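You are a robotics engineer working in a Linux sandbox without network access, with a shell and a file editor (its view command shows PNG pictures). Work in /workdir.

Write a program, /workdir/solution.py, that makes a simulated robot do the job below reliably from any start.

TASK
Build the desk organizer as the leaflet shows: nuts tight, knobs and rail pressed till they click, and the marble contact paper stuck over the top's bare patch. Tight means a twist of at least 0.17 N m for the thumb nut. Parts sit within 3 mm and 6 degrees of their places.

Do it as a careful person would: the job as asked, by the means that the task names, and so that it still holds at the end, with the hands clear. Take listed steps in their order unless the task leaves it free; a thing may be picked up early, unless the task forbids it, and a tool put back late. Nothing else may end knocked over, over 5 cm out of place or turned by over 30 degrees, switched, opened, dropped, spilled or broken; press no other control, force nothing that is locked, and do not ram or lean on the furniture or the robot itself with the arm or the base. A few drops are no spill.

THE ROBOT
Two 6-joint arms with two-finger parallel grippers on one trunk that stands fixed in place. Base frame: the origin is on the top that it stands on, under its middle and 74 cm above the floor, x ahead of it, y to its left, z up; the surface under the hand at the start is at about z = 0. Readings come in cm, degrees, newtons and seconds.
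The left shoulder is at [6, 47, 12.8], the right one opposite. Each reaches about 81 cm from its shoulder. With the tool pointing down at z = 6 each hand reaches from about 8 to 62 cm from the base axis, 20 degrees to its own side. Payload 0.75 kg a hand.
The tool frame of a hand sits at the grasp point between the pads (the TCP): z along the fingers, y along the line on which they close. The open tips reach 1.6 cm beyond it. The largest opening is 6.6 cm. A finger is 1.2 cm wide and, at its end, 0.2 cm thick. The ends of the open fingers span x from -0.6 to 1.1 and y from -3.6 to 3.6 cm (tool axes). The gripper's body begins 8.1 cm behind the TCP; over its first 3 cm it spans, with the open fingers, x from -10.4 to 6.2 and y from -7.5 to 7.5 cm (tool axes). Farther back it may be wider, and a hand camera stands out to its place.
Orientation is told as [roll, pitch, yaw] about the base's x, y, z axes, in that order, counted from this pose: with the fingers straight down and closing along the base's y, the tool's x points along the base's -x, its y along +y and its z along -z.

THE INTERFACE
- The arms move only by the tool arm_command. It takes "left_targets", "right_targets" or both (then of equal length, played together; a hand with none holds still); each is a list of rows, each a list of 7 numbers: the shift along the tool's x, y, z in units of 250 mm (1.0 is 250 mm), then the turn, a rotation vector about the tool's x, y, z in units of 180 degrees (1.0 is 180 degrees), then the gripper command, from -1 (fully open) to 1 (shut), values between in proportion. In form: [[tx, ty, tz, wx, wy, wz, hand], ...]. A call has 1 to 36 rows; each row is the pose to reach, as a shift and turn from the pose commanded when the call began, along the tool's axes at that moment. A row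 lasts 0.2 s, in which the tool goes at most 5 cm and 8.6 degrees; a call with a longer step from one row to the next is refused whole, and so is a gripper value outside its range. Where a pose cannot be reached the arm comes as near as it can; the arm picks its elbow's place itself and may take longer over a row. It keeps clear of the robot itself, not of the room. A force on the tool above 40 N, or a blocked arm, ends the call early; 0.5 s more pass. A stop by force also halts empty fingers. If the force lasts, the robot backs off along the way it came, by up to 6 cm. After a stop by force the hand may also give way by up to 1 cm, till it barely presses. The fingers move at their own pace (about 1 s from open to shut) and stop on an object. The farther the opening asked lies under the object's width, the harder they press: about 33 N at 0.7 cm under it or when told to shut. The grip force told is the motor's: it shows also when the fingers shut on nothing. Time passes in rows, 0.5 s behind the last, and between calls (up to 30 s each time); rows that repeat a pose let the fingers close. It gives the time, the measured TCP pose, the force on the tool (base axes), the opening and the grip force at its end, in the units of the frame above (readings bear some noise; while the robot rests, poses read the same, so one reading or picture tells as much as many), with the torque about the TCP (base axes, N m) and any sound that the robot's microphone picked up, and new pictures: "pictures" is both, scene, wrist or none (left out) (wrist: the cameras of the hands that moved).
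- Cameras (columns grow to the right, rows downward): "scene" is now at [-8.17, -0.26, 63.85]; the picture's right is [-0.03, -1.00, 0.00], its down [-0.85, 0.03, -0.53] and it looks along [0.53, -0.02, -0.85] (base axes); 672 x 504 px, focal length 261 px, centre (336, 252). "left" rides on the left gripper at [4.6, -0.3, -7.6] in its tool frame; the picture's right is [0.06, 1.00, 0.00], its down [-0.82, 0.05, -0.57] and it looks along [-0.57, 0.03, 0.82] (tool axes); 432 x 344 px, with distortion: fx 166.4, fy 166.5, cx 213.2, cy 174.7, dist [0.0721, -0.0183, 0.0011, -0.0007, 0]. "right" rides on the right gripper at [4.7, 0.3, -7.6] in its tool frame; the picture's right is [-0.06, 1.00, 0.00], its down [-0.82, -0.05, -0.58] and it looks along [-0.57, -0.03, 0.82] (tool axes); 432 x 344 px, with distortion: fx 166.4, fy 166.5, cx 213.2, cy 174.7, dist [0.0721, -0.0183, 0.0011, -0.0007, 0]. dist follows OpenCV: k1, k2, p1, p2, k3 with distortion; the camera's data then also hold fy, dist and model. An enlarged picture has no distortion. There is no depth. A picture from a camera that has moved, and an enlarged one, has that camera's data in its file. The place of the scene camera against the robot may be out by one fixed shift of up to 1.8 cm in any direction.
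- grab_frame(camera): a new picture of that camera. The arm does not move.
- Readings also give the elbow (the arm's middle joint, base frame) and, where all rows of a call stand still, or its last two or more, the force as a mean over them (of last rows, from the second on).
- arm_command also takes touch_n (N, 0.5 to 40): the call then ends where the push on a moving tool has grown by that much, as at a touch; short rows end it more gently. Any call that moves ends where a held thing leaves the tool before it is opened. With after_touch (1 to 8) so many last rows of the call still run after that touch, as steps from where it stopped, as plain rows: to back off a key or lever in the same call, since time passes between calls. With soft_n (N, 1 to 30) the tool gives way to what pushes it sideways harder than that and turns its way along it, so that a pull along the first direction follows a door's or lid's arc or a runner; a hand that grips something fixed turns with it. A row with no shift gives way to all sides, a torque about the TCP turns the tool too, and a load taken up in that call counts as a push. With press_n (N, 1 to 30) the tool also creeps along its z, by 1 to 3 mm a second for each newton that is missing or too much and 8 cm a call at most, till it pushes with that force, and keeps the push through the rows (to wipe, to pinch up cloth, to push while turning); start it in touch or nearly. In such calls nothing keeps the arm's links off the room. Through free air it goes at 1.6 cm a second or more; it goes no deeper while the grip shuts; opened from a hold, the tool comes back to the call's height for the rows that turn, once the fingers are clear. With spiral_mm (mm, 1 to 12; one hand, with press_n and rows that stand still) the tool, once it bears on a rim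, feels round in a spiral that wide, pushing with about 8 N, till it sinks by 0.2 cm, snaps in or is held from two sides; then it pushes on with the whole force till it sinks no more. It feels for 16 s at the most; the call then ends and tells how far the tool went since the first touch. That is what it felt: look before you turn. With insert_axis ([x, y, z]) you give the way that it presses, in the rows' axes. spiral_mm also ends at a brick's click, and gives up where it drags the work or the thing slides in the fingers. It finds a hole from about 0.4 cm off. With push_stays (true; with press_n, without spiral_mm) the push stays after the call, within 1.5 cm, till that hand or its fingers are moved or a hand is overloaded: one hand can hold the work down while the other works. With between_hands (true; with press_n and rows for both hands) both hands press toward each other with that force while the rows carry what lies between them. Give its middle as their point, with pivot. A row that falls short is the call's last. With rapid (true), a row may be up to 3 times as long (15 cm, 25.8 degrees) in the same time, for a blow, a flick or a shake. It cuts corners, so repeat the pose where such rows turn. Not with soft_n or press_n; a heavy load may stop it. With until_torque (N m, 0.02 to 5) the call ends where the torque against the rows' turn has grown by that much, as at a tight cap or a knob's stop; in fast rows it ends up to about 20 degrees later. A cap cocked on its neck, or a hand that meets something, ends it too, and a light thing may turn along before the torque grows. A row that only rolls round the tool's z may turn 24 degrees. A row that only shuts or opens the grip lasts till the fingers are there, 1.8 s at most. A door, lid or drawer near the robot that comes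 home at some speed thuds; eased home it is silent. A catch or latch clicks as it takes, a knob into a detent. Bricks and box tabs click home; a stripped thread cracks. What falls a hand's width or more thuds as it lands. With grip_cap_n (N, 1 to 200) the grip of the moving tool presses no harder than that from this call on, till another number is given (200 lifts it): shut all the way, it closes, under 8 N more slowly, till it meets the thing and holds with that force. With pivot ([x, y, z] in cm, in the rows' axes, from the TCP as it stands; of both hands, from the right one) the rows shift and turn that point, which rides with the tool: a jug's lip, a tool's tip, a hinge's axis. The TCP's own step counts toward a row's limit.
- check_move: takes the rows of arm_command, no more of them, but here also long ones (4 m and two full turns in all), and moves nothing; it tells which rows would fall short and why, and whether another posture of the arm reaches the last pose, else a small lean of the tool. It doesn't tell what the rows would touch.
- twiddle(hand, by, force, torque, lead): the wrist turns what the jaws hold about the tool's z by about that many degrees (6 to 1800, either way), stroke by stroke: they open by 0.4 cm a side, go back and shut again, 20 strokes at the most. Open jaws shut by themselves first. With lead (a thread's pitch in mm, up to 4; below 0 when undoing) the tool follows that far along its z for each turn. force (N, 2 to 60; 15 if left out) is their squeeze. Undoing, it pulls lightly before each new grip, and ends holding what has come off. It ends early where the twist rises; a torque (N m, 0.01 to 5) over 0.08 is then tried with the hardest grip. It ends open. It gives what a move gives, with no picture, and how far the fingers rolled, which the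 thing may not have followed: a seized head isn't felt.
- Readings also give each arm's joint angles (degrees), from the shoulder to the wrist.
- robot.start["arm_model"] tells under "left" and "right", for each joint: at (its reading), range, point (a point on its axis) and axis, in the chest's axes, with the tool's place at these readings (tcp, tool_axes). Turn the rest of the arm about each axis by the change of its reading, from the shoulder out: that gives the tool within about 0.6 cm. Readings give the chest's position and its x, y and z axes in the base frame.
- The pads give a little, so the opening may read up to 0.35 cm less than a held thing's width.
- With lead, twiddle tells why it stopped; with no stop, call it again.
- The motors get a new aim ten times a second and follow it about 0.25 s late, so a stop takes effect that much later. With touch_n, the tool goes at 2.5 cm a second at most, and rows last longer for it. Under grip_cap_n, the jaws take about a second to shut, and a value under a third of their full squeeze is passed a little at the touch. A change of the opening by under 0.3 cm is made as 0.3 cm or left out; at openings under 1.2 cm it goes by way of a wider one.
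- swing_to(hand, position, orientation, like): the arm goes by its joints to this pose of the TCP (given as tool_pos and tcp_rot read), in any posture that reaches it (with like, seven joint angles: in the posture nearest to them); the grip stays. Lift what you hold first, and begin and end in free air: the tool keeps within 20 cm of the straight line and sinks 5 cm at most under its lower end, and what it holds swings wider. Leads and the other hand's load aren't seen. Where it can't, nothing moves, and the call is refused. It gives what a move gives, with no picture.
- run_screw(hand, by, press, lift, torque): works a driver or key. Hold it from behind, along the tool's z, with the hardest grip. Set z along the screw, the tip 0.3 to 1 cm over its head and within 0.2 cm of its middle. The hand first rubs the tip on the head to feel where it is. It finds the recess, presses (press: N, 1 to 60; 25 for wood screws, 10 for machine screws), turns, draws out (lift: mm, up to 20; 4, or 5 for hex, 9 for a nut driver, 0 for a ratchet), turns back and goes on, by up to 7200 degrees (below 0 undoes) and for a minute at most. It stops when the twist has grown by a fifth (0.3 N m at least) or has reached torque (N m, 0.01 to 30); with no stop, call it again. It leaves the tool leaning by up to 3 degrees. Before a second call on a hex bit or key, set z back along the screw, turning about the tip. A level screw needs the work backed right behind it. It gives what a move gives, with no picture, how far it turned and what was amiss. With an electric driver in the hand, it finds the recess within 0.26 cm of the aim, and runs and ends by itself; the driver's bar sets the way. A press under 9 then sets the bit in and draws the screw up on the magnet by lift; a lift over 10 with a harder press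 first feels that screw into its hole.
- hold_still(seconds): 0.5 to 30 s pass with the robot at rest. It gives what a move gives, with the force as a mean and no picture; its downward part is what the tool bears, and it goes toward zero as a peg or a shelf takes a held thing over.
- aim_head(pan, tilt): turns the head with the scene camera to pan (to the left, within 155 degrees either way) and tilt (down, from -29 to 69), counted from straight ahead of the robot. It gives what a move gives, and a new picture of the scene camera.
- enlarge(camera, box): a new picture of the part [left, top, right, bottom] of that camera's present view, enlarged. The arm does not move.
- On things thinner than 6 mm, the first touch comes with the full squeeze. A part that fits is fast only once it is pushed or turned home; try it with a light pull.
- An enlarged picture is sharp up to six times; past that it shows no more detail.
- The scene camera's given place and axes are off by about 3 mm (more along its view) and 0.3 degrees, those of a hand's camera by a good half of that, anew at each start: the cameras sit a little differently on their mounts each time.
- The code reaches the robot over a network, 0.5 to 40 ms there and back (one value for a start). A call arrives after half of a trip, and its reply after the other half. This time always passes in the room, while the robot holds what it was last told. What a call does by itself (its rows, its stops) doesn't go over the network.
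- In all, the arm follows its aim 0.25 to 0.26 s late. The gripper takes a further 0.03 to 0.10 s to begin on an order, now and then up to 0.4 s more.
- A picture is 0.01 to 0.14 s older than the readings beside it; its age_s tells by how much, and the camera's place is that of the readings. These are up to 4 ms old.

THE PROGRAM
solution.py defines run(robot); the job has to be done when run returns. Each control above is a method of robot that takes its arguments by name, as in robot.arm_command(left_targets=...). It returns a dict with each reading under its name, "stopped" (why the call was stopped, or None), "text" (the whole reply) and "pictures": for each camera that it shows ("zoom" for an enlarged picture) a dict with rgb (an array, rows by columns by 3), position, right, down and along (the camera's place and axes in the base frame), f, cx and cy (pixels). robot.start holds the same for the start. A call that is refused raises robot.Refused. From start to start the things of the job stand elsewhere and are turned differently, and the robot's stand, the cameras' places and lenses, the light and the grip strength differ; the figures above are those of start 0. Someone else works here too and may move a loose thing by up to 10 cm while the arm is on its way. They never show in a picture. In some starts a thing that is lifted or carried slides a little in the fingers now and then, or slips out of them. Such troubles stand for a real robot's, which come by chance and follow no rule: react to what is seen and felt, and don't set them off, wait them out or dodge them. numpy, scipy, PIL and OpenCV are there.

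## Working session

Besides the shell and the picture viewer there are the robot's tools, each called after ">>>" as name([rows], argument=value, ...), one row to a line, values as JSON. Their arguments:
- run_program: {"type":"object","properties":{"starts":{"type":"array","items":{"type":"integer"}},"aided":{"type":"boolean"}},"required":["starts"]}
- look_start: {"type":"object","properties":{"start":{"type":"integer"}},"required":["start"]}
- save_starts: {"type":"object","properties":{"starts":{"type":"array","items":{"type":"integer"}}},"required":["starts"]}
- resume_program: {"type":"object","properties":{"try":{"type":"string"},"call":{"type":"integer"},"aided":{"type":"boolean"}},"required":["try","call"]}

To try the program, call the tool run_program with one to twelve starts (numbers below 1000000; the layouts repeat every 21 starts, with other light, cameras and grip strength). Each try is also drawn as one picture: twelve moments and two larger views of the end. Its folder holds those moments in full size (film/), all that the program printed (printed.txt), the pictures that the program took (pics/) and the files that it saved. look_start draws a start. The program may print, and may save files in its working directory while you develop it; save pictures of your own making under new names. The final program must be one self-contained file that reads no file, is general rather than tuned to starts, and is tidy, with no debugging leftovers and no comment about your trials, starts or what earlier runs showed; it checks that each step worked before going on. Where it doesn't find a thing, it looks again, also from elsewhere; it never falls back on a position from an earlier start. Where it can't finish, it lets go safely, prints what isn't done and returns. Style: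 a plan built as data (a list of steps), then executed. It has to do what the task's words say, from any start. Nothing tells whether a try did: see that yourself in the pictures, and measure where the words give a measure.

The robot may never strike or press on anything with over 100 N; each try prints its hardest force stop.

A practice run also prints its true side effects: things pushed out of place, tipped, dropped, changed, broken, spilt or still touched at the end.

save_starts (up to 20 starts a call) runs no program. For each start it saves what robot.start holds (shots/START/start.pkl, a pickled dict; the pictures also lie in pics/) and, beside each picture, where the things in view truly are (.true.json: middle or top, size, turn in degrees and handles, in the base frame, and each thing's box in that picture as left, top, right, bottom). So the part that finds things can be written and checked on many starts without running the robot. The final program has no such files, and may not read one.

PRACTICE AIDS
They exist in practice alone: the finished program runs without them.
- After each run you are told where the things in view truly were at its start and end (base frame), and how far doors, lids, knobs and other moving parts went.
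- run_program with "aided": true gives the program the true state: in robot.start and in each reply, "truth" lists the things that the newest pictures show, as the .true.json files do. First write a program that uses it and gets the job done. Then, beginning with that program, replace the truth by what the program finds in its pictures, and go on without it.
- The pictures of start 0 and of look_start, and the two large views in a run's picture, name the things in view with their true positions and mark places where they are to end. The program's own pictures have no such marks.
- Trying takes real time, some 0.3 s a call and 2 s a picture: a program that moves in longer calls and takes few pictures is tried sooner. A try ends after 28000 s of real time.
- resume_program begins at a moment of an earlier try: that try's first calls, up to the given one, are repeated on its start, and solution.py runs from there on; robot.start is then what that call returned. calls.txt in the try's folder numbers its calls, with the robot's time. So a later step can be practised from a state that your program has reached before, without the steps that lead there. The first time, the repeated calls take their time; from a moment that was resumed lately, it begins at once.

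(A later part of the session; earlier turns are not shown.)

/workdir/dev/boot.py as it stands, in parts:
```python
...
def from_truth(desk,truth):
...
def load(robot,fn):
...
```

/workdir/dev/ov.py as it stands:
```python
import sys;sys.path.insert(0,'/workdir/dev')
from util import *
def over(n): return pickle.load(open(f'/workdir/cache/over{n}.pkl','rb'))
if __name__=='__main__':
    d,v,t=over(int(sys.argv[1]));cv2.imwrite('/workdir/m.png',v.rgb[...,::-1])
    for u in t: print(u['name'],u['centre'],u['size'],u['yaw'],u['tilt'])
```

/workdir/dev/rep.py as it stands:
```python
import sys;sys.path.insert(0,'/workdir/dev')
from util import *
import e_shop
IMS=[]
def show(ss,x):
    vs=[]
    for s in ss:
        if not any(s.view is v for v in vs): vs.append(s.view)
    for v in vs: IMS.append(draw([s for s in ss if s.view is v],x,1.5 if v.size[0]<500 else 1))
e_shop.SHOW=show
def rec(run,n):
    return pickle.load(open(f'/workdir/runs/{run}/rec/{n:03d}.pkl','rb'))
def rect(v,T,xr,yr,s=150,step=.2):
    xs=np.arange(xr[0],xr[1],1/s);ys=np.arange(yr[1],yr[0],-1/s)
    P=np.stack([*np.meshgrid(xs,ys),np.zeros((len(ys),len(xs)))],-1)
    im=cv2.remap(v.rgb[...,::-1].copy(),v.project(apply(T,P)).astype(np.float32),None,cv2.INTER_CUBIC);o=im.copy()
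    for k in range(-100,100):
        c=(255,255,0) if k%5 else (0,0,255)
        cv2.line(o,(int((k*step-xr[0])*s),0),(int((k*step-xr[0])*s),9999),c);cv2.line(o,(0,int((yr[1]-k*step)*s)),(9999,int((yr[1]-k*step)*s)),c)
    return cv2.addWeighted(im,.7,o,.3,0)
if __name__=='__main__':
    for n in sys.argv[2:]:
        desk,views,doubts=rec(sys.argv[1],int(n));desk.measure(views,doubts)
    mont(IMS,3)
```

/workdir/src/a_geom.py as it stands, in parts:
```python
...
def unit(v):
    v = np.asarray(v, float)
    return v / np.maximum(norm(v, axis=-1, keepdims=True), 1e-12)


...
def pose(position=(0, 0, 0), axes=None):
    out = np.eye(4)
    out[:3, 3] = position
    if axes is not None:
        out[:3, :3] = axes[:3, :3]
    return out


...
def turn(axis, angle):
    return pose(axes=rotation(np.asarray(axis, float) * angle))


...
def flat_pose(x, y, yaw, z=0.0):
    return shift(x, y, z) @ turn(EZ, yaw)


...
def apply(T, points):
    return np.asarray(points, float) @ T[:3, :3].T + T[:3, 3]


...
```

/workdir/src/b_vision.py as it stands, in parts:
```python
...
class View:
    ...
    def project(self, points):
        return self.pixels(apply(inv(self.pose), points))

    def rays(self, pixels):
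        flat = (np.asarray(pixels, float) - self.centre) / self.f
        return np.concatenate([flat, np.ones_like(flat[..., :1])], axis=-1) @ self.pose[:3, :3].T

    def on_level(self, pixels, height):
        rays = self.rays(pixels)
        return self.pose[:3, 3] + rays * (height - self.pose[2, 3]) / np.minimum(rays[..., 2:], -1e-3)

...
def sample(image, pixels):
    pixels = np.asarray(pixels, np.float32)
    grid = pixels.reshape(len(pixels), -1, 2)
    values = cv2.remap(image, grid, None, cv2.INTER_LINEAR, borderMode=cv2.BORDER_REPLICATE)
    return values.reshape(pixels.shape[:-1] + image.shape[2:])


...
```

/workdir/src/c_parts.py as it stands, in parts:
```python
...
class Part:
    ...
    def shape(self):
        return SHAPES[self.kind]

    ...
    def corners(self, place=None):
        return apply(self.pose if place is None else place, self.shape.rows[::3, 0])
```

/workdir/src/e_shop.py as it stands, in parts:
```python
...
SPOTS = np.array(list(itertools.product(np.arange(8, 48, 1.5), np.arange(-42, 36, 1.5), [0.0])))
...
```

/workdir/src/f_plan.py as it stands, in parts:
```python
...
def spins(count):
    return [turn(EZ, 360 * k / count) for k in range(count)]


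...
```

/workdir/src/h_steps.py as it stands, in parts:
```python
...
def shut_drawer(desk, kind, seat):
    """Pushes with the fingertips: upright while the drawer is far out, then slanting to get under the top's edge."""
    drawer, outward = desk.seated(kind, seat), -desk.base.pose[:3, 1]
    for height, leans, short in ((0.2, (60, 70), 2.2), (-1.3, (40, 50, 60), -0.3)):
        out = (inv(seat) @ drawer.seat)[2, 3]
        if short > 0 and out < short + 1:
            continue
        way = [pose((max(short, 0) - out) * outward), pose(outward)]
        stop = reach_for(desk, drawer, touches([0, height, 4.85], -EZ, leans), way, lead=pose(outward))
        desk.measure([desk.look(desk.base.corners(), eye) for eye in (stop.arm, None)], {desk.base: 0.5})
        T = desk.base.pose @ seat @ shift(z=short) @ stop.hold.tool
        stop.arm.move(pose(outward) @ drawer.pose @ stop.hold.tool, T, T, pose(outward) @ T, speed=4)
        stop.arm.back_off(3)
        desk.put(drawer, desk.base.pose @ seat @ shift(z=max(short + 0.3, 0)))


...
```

View /workdir/m1.png

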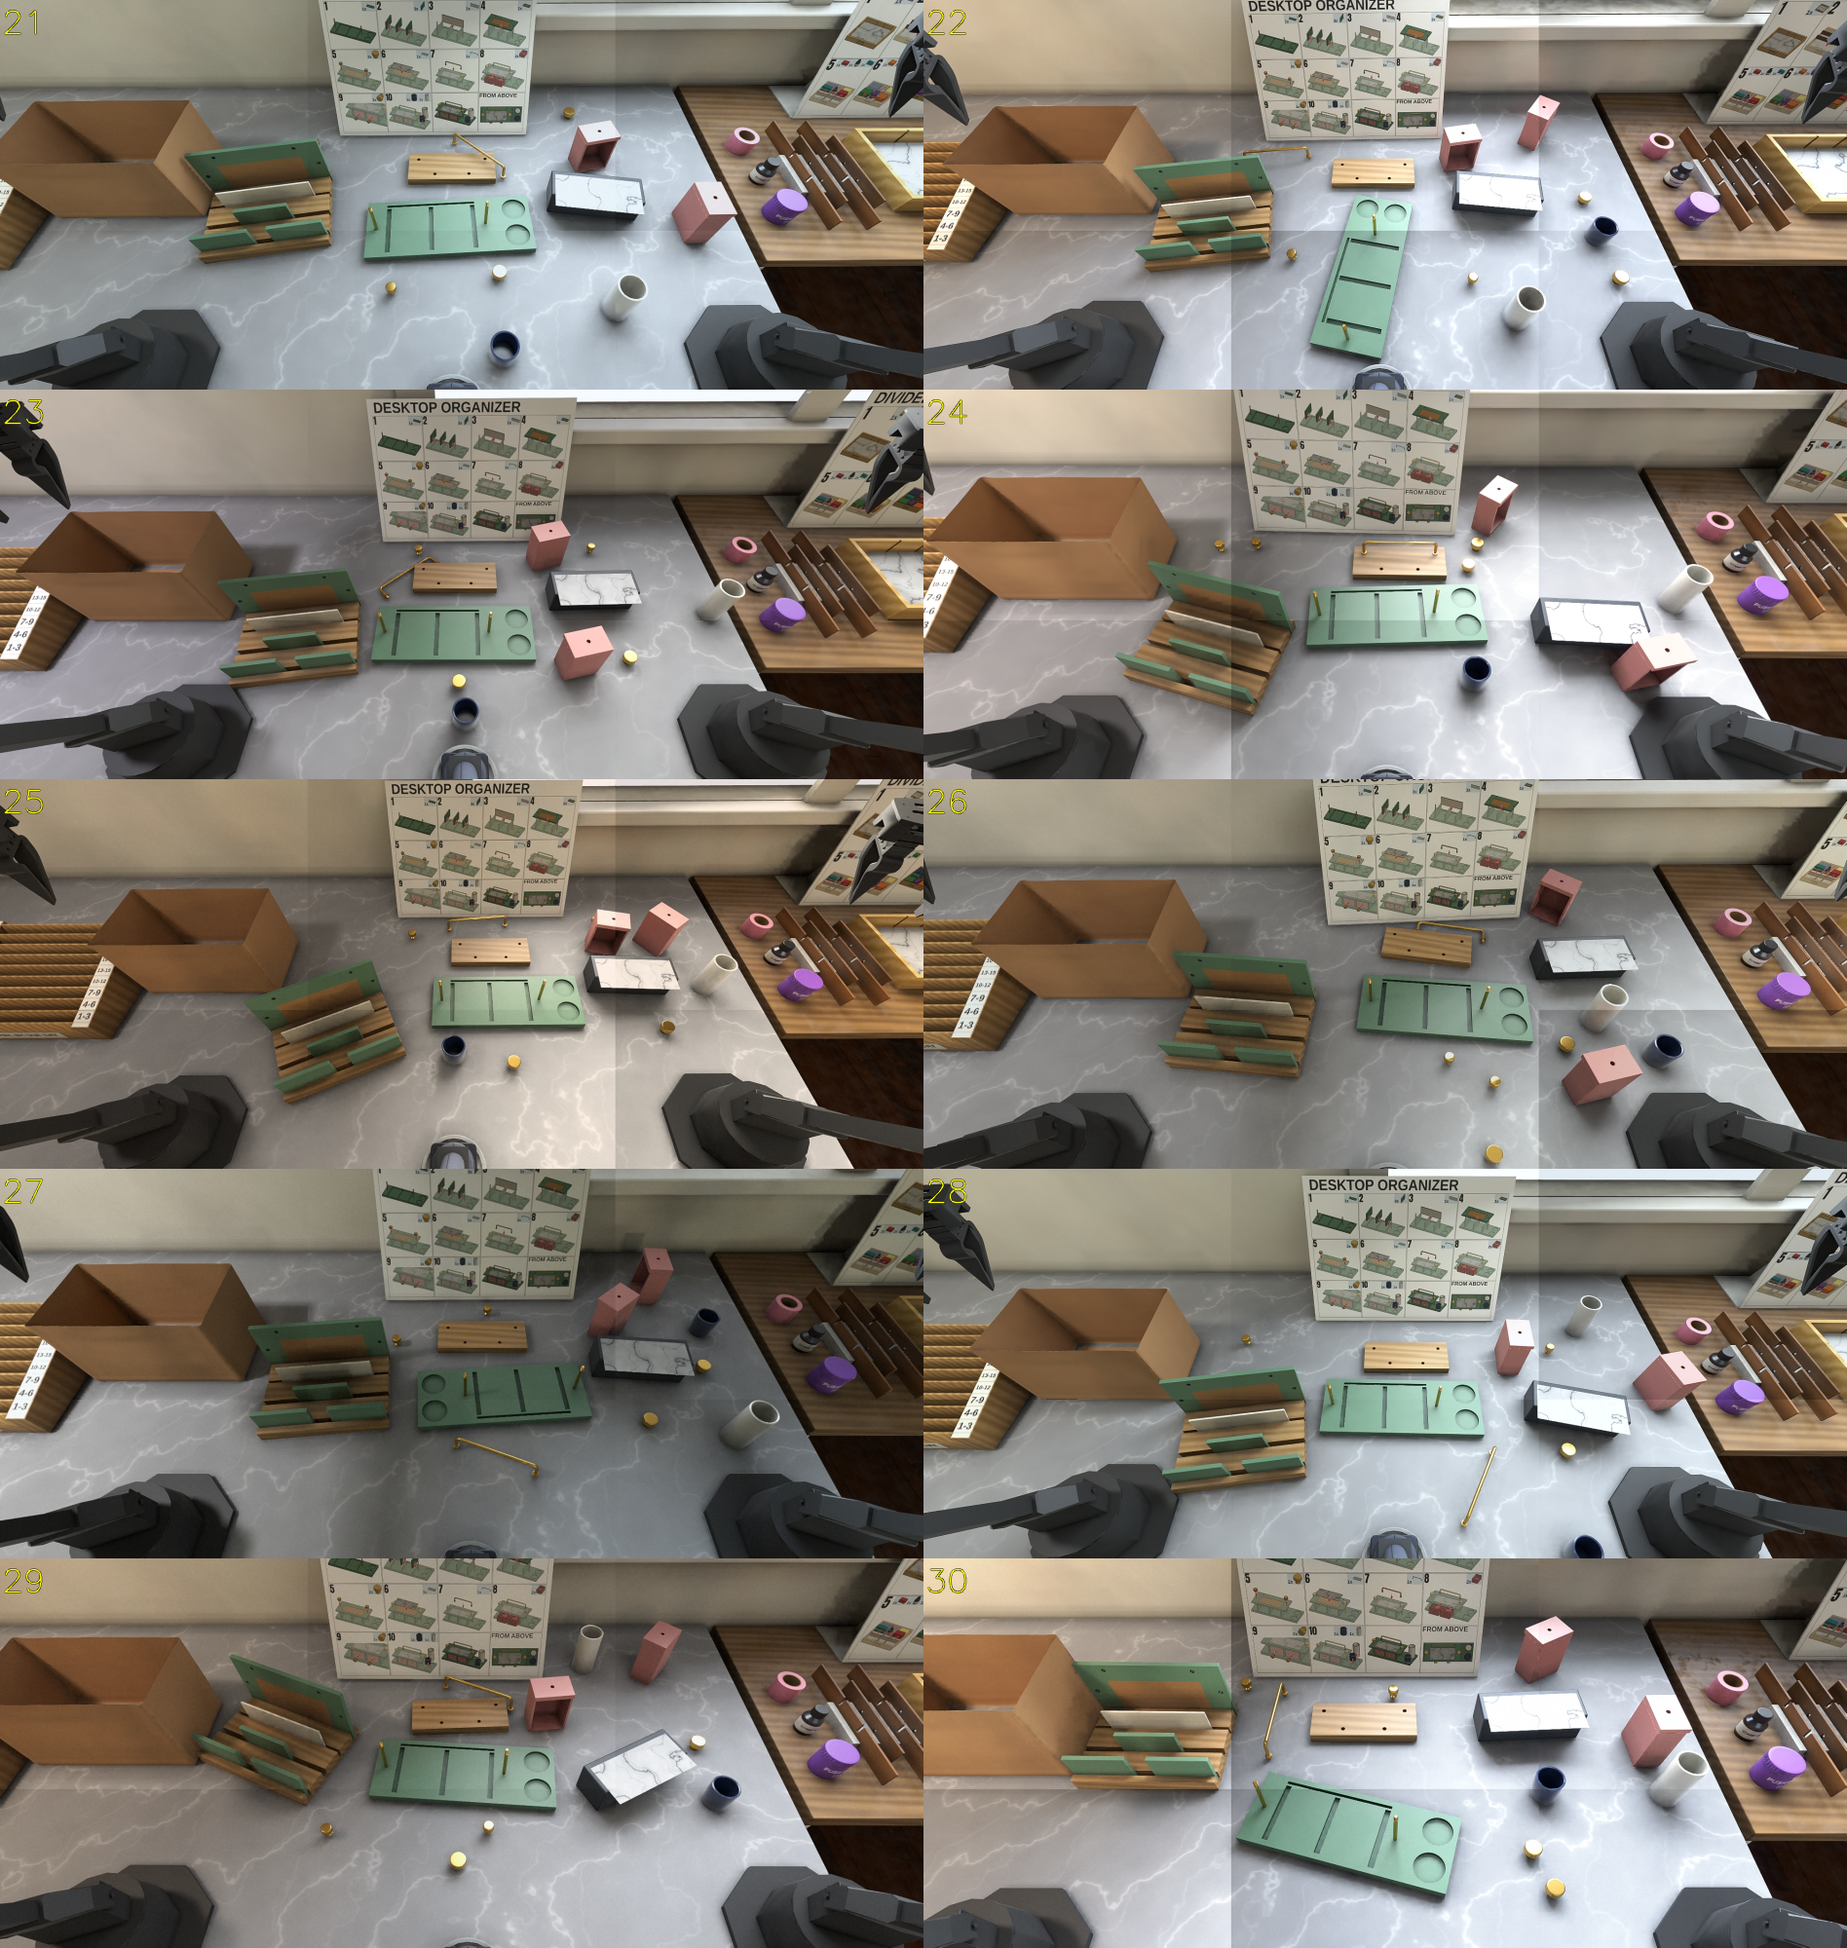

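View /workdir/m2.png

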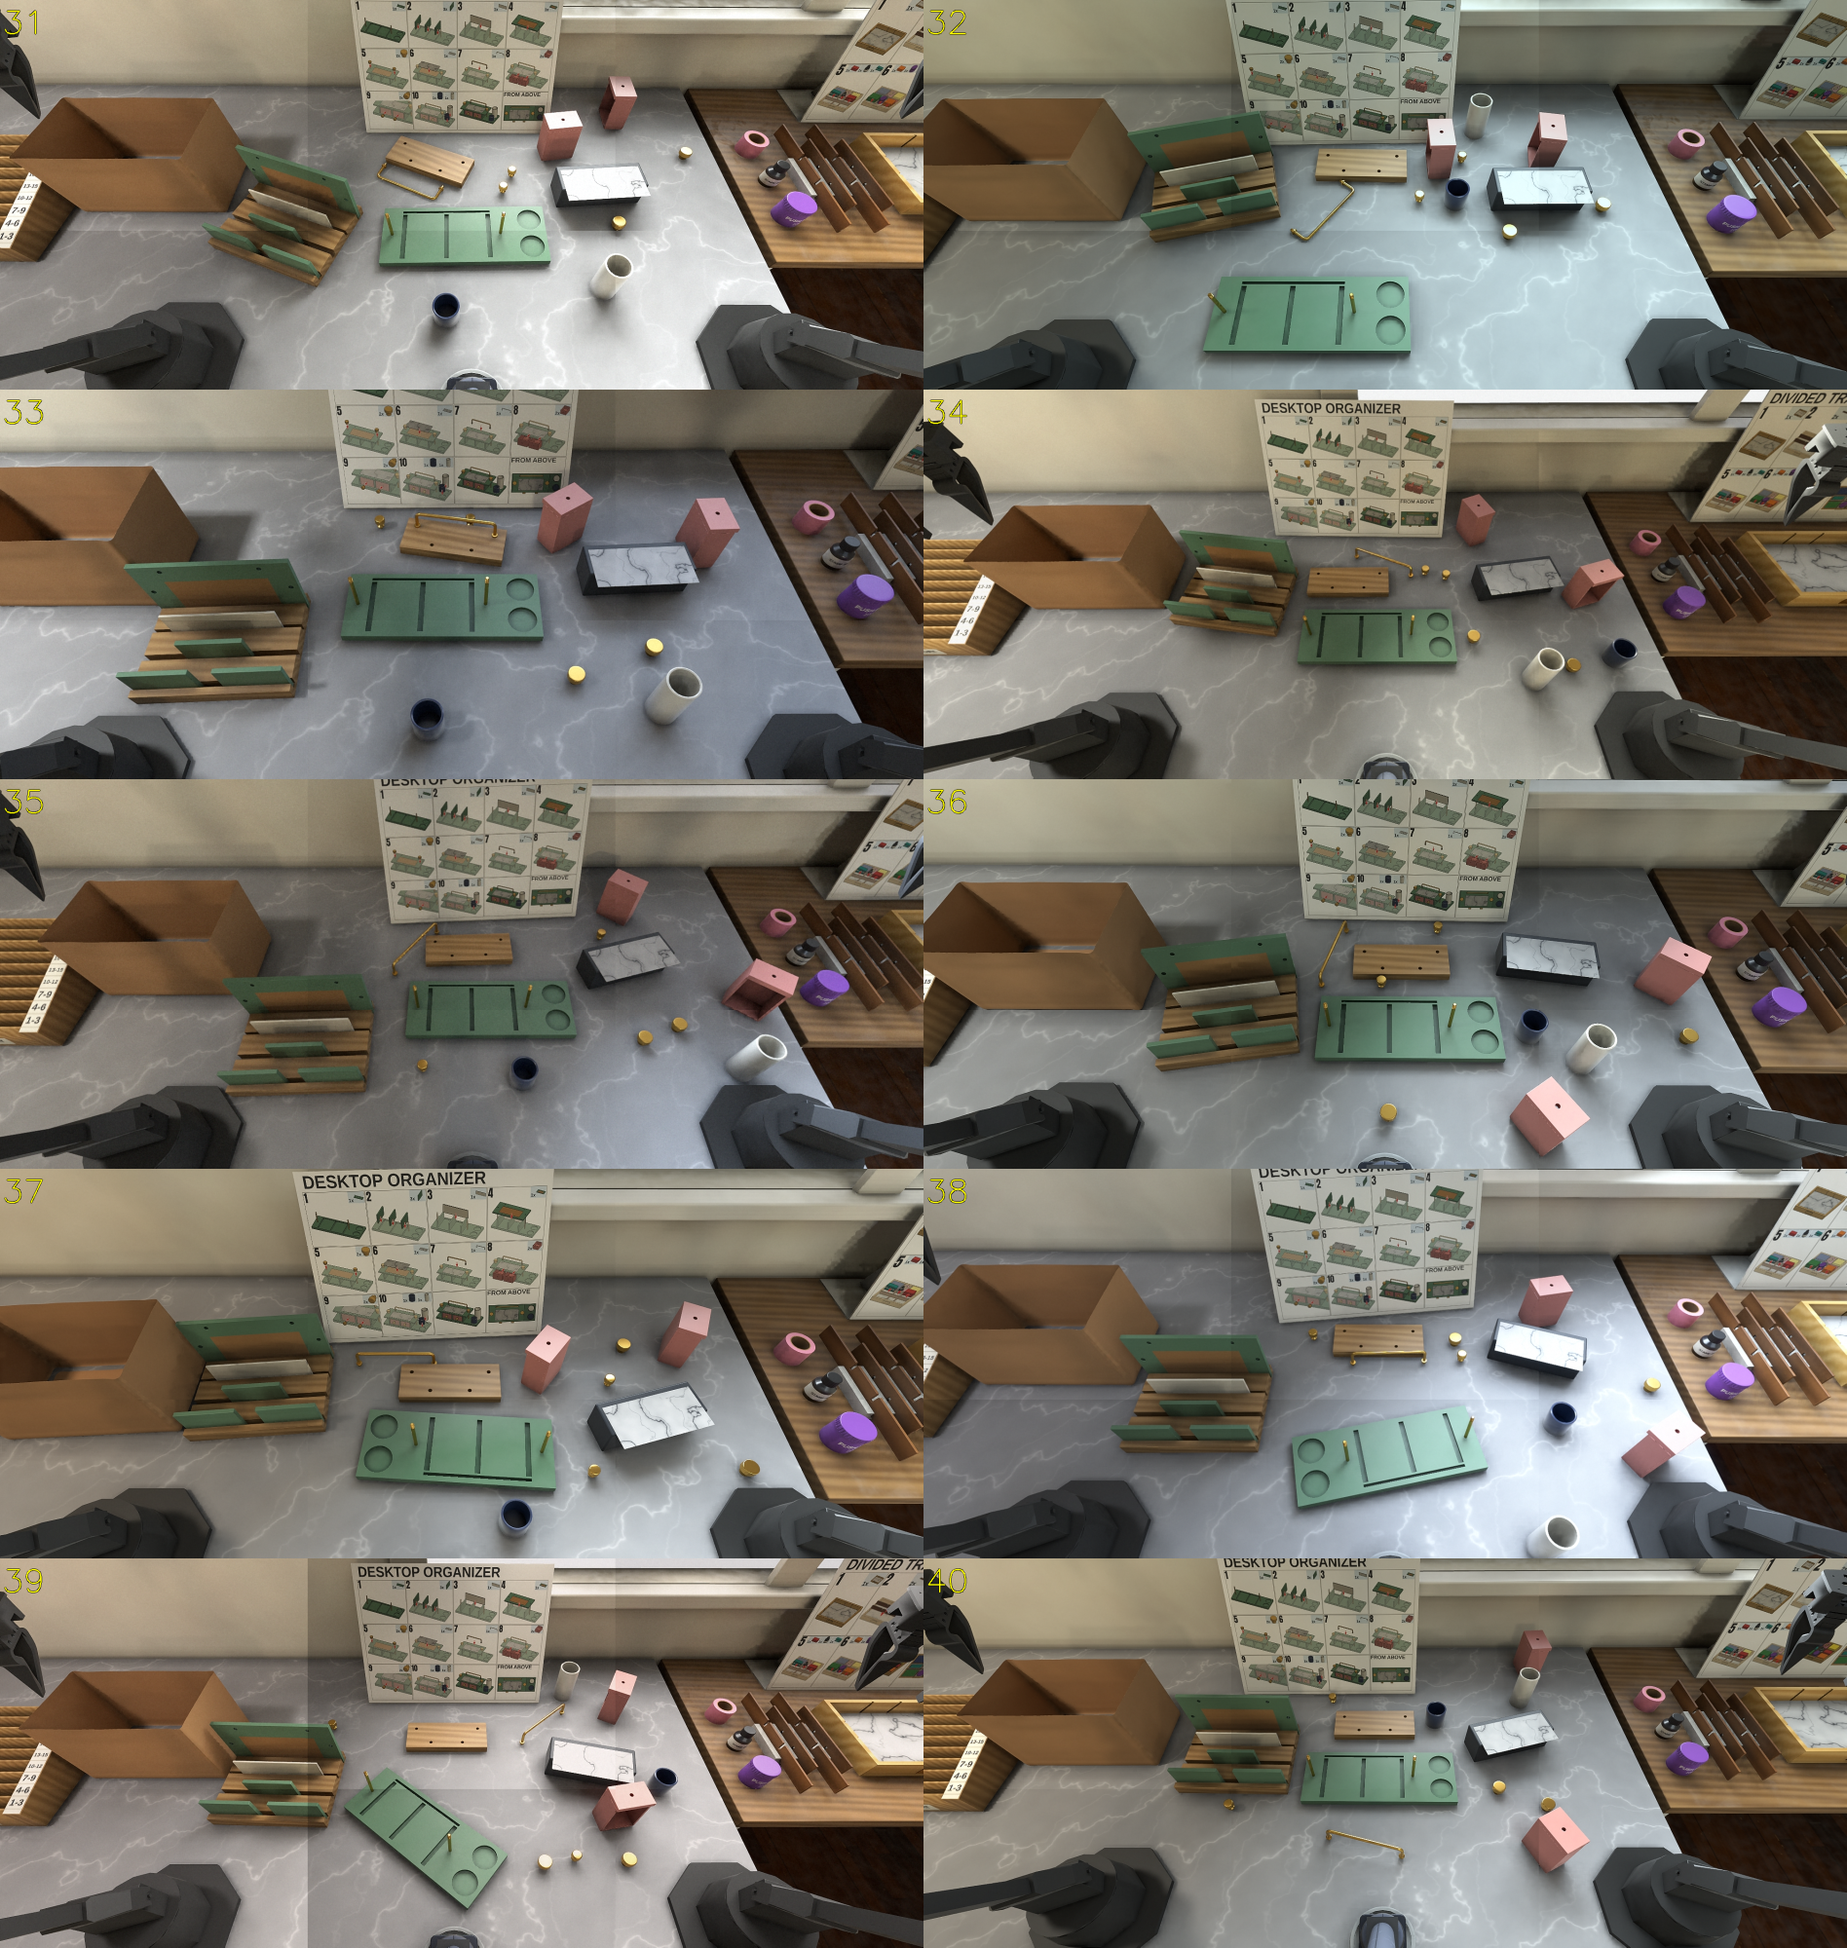

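```bash
cd /workdir/dev; cat > /tmp/a.py <<'E'
from ov import *
from rep import rect
ims=[]
for n in range(21,41):
    d,v,t=over(n)
    bag=[u for u in t if u['name']=='kraft bag']
    # right edge at x=27..70
    e=[]
    for x in np.arange(26,70,2.):
        ys=np.arange(-48,-66,-.1);L=sample(v.log,v.project(np.c_[np.full_like(ys,x),ys,0*ys]));w=(L[:,0]-L[:,2]>.3)|(L[:,1]<3.6)
        e.append(ys[np.argmax(w)])
    b=[]
    for y in np.arange(-50,-22,2.):
        xs=np.arange(66,82,.1);L=sample(v.log,v.project(np.c_[xs,np.full_like(xs,y),0*xs]));c=L[:,0]-L[:,2];g=np.convolve(c,[1]*10+[-1]*10,'valid')
        b.append(xs[np.argmax(g)+10])
    print(n,round(v.f),np.round(v.pose[:3,3],1),'right',round(np.median(e),1),'back',round(np.median(b),1),[u['centre'] for u in bag], 'lowest x',v.on_level([1008,1007],0)[0].round(1),'far',v.on_level([1008,0],10)[0].round(1),[u['name'] for u in t if 'size' in u and u['name'] not in ('organizer base','short upright','back panel','top panel','little drawer','tall cup','short cup','marble contact paper','thumb nut','drawer knob','brass rail')],[u['foot_top_z'][0] for u in t if u['name'] in('drawer knob','thumb nut')])
d,v,t=over(39)
cv2.imwrite('/workdir/m.png',cv2.resize(v.rgb[:520,720:1480,::-1],None,fx=2,fy=2,interpolation=cv2.INTER_CUBIC))
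E
python3 - < /tmp/a.py
```

```text
21 862 [-7.8  0.  64.3] right -53.4 back 75.1 [[42.8, 62.5, 6.4]] lowest x -5.2 far 97.5 [] [0.0, 0.0, 0.0]
22 808 [-7.8  0.  64.3] right -55.0 back 75.1 [] lowest x -7.2 far 104.7 [] [0.0, 0.0, 0.0, 0.0]
23 790 [-7.8  0.  64.3] right -56.2 back 70.9 [] lowest x -7.8 far 107.6 [] [0.0, 0.0, 0.0, 0.0]
24 911 [-7.7  0.  64.3] right -60.5 back 75.8 [] lowest x -3.5 far 92.4 [] [0.0, 0.0, 0.0, 0.0]
25 760 [-7.8 -0.  64.3] right -65.2 back 76.4 [[42.8, 52.5, 6.4]] lowest x -9.1 far 112.8 [] [0.0, 0.0, 0.0]
26 871 [-7.8  0.  64.3] right -48.0 back 74.3 [] lowest x -5.0 far 95.9 [] [0.0, 0.0, 0.0, 0.0]
27 870 [-7.8  0.  64.3] right -61.6 back 75.4 [] lowest x -4.9 far 96.6 [] [0.0, 0.0, 0.0, 0.0]
28 800 [-7.8  0.  64.3] right -62.0 back 70.4 [[37.8, 57.5, 6.4]] lowest x -7.4 far 105.9 [] [0.0, 0.0, 0.0]
29 950 [-7.8  0.  64.3] right -57.0 back 77.4 [] lowest x -2.4 far 88.3 [] [0.0, 0.0, 0.0, 0.0]
30 1038 [-7.8 -0.  64.3] right -53.8 back 75.2 [] lowest x -0.0 far 81.0 [] [0.0, 0.0, 0.0, 0.0]
31 844 [-7.8 -0.  64.3] right -56.5 back 75.0 [] lowest x -5.8 far 99.8 [] [0.0, 0.0, 0.0, 0.0]
32 887 [-7.8 -0.  64.3] right -55.3 back 74.4 [] lowest x -4.4 far 94.6 [] [0.0, 0.0, 0.0, 0.0]
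33 1030 [-7.8 -0.  64.3] right -56.3 back 75.5 [] lowest x -0.2 far 81.7 [] [0.0, 0.0, 0.0, 0.0]
34 764 [-7.8 -0.  64.3] right -55.6 back 74.1 [] lowest x -8.7 far 112.8 [] [0.0, 0.0, 0.0, 0.0]
35 854 [-7.8  0.  64.3] right -61.5 back 74.6 [] lowest x -5.5 far 98.4 [] [0.0, 0.0, 0.0, 0.0]
36 922 [-7.8  0.  64.3] right -59.9 back 71.2 [] lowest x -3.2 far 91.1 [] [0.0, 0.0, 0.0, 0.0]
37 911 [-7.8  0.  64.3] right -55.4 back 78.4 [] lowest x -3.8 far 91.5 [] [0.0, 0.0, 0.0, 0.0]
38 878 [-7.8  0.  64.3] right -55.9 back 74.1 [] lowest x -4.8 far 95.1 [] [0.0, 0.0, 0.0, 0.0]
39 779 [-7.8 -0.  64.3] right -54.1 back 73.7 [] lowest x -8.1 far 110.0 [] [0.0, 0.0, 0.0, 0.0]
40 799 [-7.8  0.  64.3] right -55.0 back 77.6 [] lowest x -7.4 far 106.6 [] [0.0, 0.0, 0.0, 0.0]
```

View /workdir/m.png

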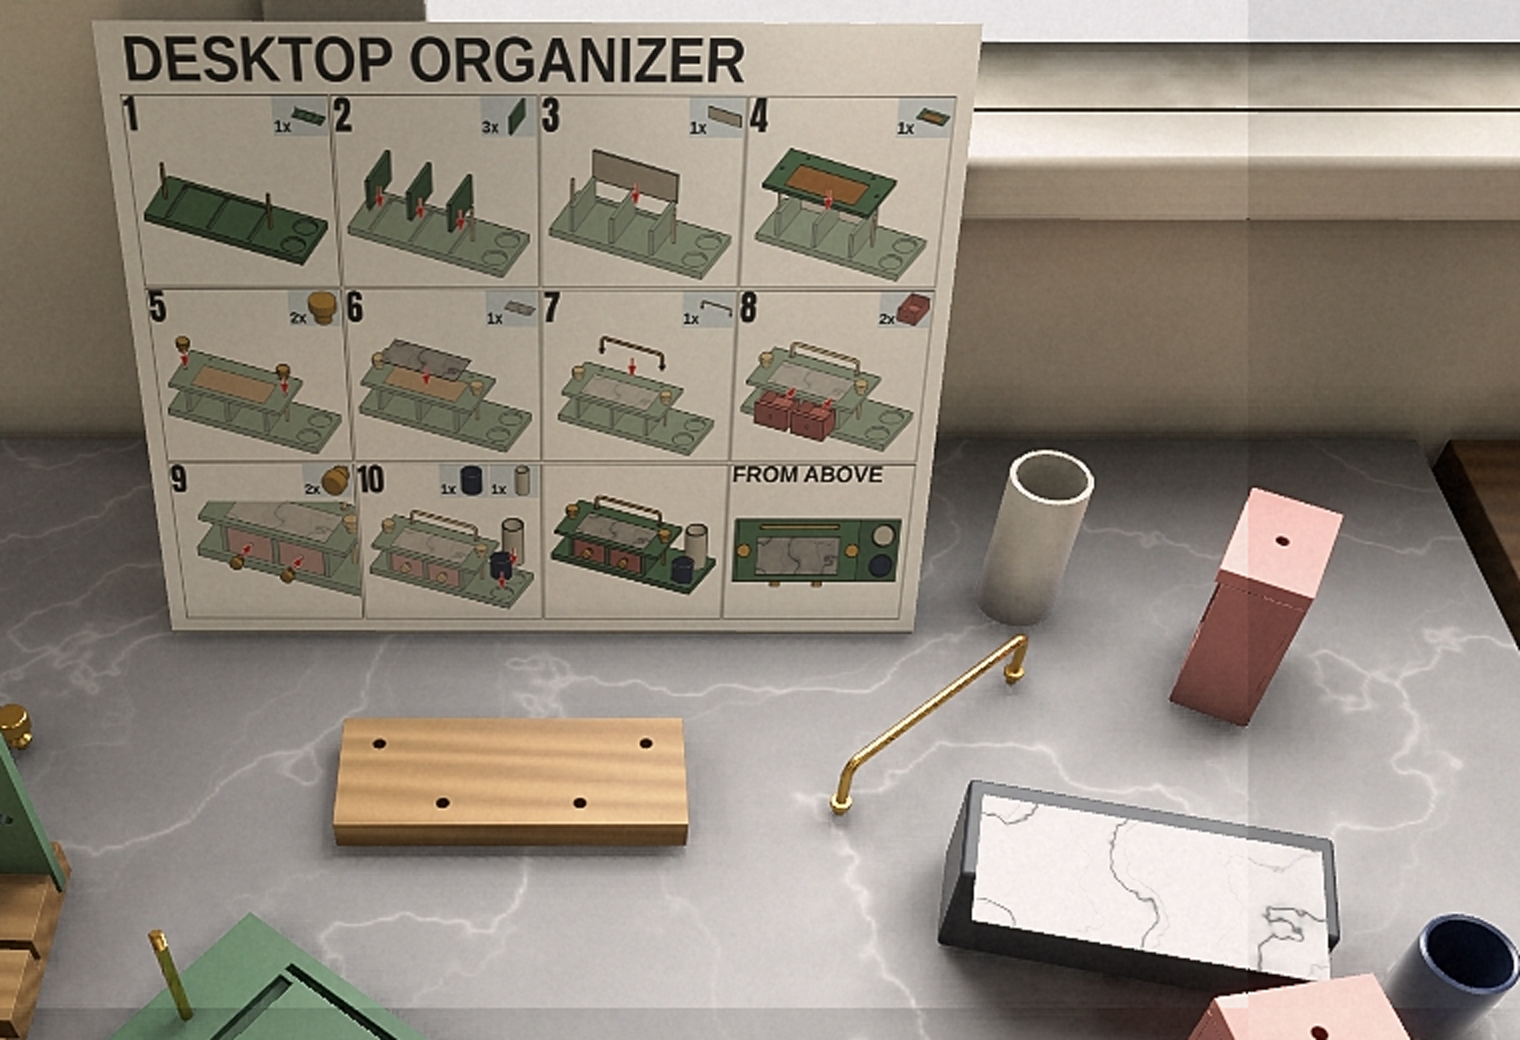

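```bash
cd /workdir/dev; cat > ov.py <<'E'
import sys;sys.path.insert(0,'/workdir/dev')
from util import *
def over(n):
    d,v,t=pickle.load(open(f'/workdir/cache/over{n}.pkl','rb'))
    ref=d.scene['rgb'];rgb=v.rgb.astype(np.float32)
    if rgb.shape[0]==1008:
        for r in range(2):
            for c in range(3):
                tile=rgb[504*r:504*r+504,672*c:672*c+672];tile*=ref[101+168*r:269+168*r,224*c:224*c+224].mean((0,1))/tile.mean((0,1))
        v.rgb=np.clip(rgb,0,255).astype(np.uint8);v._log=None
    return d,v,t
E
cat > /tmp/a.py <<'E'
from ov import *
from scipy.optimize import least_squares
d,v,t=over(39)
def px(*p): return np.array(p,float)/2+[720,0]-.25
obs=px((93,20),(982,24),(171,629),(914,631))
def T(p): return flat_pose(p[0],p[1],p[2])@turn(EX,p[3])
def res(p): return (v.project(apply(T(p),[[-p[4]/2,p[5],0],[p[4]/2,p[5],0],[-p[4]/2,0,0],[p[4]/2,0,0]]))-obs).ravel()
r=least_squares(res,[57,3,-90,70,40,30]);print(r.x,r.fun)
def onplane(T,uv):
    o=apply(inv(T),v.pose[:3,3]);w=v.rays(uv)@T[:3,:3];return (o-w*o[2]/w[:,2:])[:,:2]
print(onplane(T(r.x),px((120,95),(330,96),(539,96),(957,97),(541,287),(542,461),(543,617))))
print(v.on_level(px((342,718),(683,718),(333,823),(688,824),(379,744),(646,744),(443,803),(580,803)),1.8),v.on_level(px((336,845),(686,845)),0))
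print(v.on_level(px((972,780),(1332,839),(963,872),(1339,935),(979,795),(1324,853),(971,919),(1331,982)),6),[u for u in t if 'paper' in u['name']][0])
# colours
from boot import from_truth
S={}
for n in range(21,41):
    d,v,t=over(n);from_truth(d,t)
    tab=np.median(sample(v.log,v.project(SPOTS)),axis=0)
    def put(k,P): 
        l=np.median(sample(v.log,v.project(P)),axis=0);S.setdefault(k,[]).append([l[0]-l[1],l[1]-l[2],l[1]-tab[1],l[1]])
    for p in d.parts:
        e=unit((v.pose-p.pose)[:3,3]*[1,1,0]);c=p.pose[:3,3]
        if p.kind=='tall cup': put('tall side',[c+2.2*e+z*EZ for z in(4,5,6,7)]);put('tall rim',[c+2.05*s[:3,0]+9*EZ for s in spins(12)]);put('tall in',[c+9*EZ])
        if p.kind=='short cup': put('short side',[c+2.2*e+z*EZ for z in(2,3)]);put('short rim',[c+2.05*s[:3,0]+4.5*EZ for s in spins(12)]);put('short in',[c+4.5*EZ])
        if p.kind=='paper': put('paper',p.corners()*.5+.5*c);put('stand',apply(p.pose,[[x,4.3,0] for x in range(-7,8)]))
        if p.kind=='nut': put('nut',[c+2.06*EZ])
        if p.kind=='knob': put('knob',[c+2.5*EZ])
        if p.kind=='drawer': put('drawer top',apply(p.pose,[[2,0,4.85],[-2,0,4.85]]));put('drawer mid',[c])
        if p.kind=='rack': put('rack',apply(p.pose,[[8,-7,2.3],[-8,-7,2.3]]))
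        if p.kind=='back': put('back',apply(p.pose,[[6,0,2],[-6,0,2]]))
    put('leaflet',[[62,y,z] for y in range(-8,15) for z in (5,8,11,14)]);put('bag',[[40,y,12] for y in range(55,65)]);put('table',SPOTS)
for k,a in S.items(): print(k.ljust(11),*[np.percentile(np.array(a)[:,j],[0,10,50,90,100]).round(2) for j in range(4)])
E
python3 - < /tmp/a.py
```

```text
[ 56.818   1.775 -90.443  64.044  42.778  30.453] [ 0.031  0.372  0.041 -0.371 -0.037 -0.267 -0.048  0.266]
[[-20.531  27.281]
 [-10.207  27.265]
 [  0.061  27.292]
 [ 20.565  27.303]
 [  0.087  18.505]
 [  0.069   9.604]
 [  0.057   0.776]]
[[48.457 12.37   1.8  ]
 [48.421 -5.885  1.8  ]
 [41.322 12.228  1.8  ]
 [41.221 -5.84   1.8  ]
 [46.619 10.26   1.8  ]
 [46.591 -3.853  1.8  ]
 [42.615  6.69   1.8  ]
 [42.601 -0.35   1.8  ]] [[41.287 12.298  0.   ]
 [41.251 -5.844  0.   ]]
[[ 40.608 -19.328   6.   ]
 [ 36.974 -35.76    6.   ]
 [ 35.079 -18.09    6.   ]
 [ 31.519 -34.543   6.   ]
 [ 39.673 -19.526   6.   ]
 [ 36.149 -35.154   6.   ]
 [ 32.429 -18.07    6.   ]
 [ 29.016 -33.479   6.   ]] {'name': 'marble contact paper', 'centre': [35.3, -27.5, 6.0], 'size': [15.6, 7.4, 0.0], 'yaw': -103.0, 'tilt': 0, 'foot_top_z': [6.0, 6.1]}
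back        [0.08 0.09 0.12 0.26 0.3 ] [0.08 0.11 0.16 0.37 0.41] [-1.48 -0.91 -0.39 -0.06  0.22] [3.63 3.85 4.53 4.77 4.91]
rack        [0.06 0.22 0.26 0.3  0.32] [0.28 0.31 0.36 0.47 0.55] [-1.77 -1.49 -0.55 -0.18 -0.  ] [3.14 3.4  4.34 4.8  4.82]
drawer top  [0.03 0.05 0.2  0.38 0.45] [-0.09 -0.05 -0.02  0.01  0.05] [-0.5  -0.09  0.25  0.5   0.61] [4.14 4.47 5.23 5.41 5.57]
drawer mid  [0.12 0.39 0.44 0.53 0.61] [-0.06 -0.01  0.04  0.11  0.14] [-1.98 -1.46 -0.59 -0.27  0.57] [3.05 3.39 4.36 4.62 5.42]
tall side   [-0.01  0.01  0.05  0.08  0.1 ] [-0.11 -0.04  0.03  0.06  0.12] [-0.52 -0.23 -0.03  0.31  0.41] [4.36 4.65 4.9  5.12 5.18]
tall rim    [-0.02 -0.01  0.04  0.06  0.1 ] [-0.14 -0.05 -0.    0.08  0.12] [-0.87 -0.61  0.07  0.36  0.42] [4.23 4.43 4.95 5.24 5.44]
tall in     [-0.02  0.03  0.05  0.07  0.1 ] [-0.05 -0.03  0.08  0.1   0.13] [-0.83 -0.67 -0.31  0.04  0.15] [3.99 4.33 4.59 4.95 5.05]
short side  [-0.07 -0.05 -0.    0.04  0.05] [-0.24 -0.2  -0.09 -0.04 -0.01] [-1.33 -1.02 -0.74 -0.25 -0.22] [3.19 4.   4.26 4.52 4.75]
short rim   [-0.1  -0.07 -0.01  0.01  0.04] [-0.28 -0.23 -0.14 -0.04 -0.01] [-1.06 -0.7  -0.43 -0.07  0.12] [3.46 4.08 4.49 4.97 5.22]
short in    [-0.36 -0.27 -0.19 -0.02  0.  ] [-0.64 -0.55 -0.46 -0.21 -0.07] [-2.58 -2.49 -2.02 -0.85 -0.63] [2.18 2.34 2.93 4.04 4.36]
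paper       [-0.03 -0.01  0.02  0.05  0.06] [-0.09 -0.08 -0.04  0.01  0.02] [0.13 0.21 0.34 0.53 0.58] [4.69 4.79 5.32 5.46 5.57]
stand       [-0.03 -0.02  0.    0.03  0.03] [-0.1  -0.08 -0.06 -0.03 -0.02] [-0.35 -0.14  0.1   0.43  0.57] [4.04 4.52 5.07 5.44 5.57]
nut         [-0.02  0.02  0.13  0.25  0.29] [-0.07 -0.04  0.32  0.64  0.7 ] [-1.1  -0.62  0.12  0.48  0.8 ] [3.76 4.1  4.95 5.45 5.57]
knob        [-0.    0.01  0.07  0.21  0.26] [-0.11 -0.08  0.03  0.53  0.72] [-1.01 -0.78 -0.1   0.21  0.35] [4.12 4.25 4.62 5.17 5.54]
leaflet     [-0.01  0.02  0.07  0.09  0.11] [0.02 0.02 0.06 0.1  0.12] [-0.33 -0.28 -0.04  0.35  0.45] [4.69 4.77 4.95 5.   5.07]
bag         [0.32 0.33 0.39 0.47 0.59] [0.28 0.34 0.4  0.46 0.67] [-1.63 -1.2  -0.96 -0.46 -0.31] [3.31 3.52 4.07 4.37 4.55]
table       [-0.02 -0.01 -0.    0.01  0.01] [-0.01 -0.01  0.01  0.01  0.02] [0. 0. 0. 0. 0.] [4.38 4.52 4.95 5.17 5.26]
```

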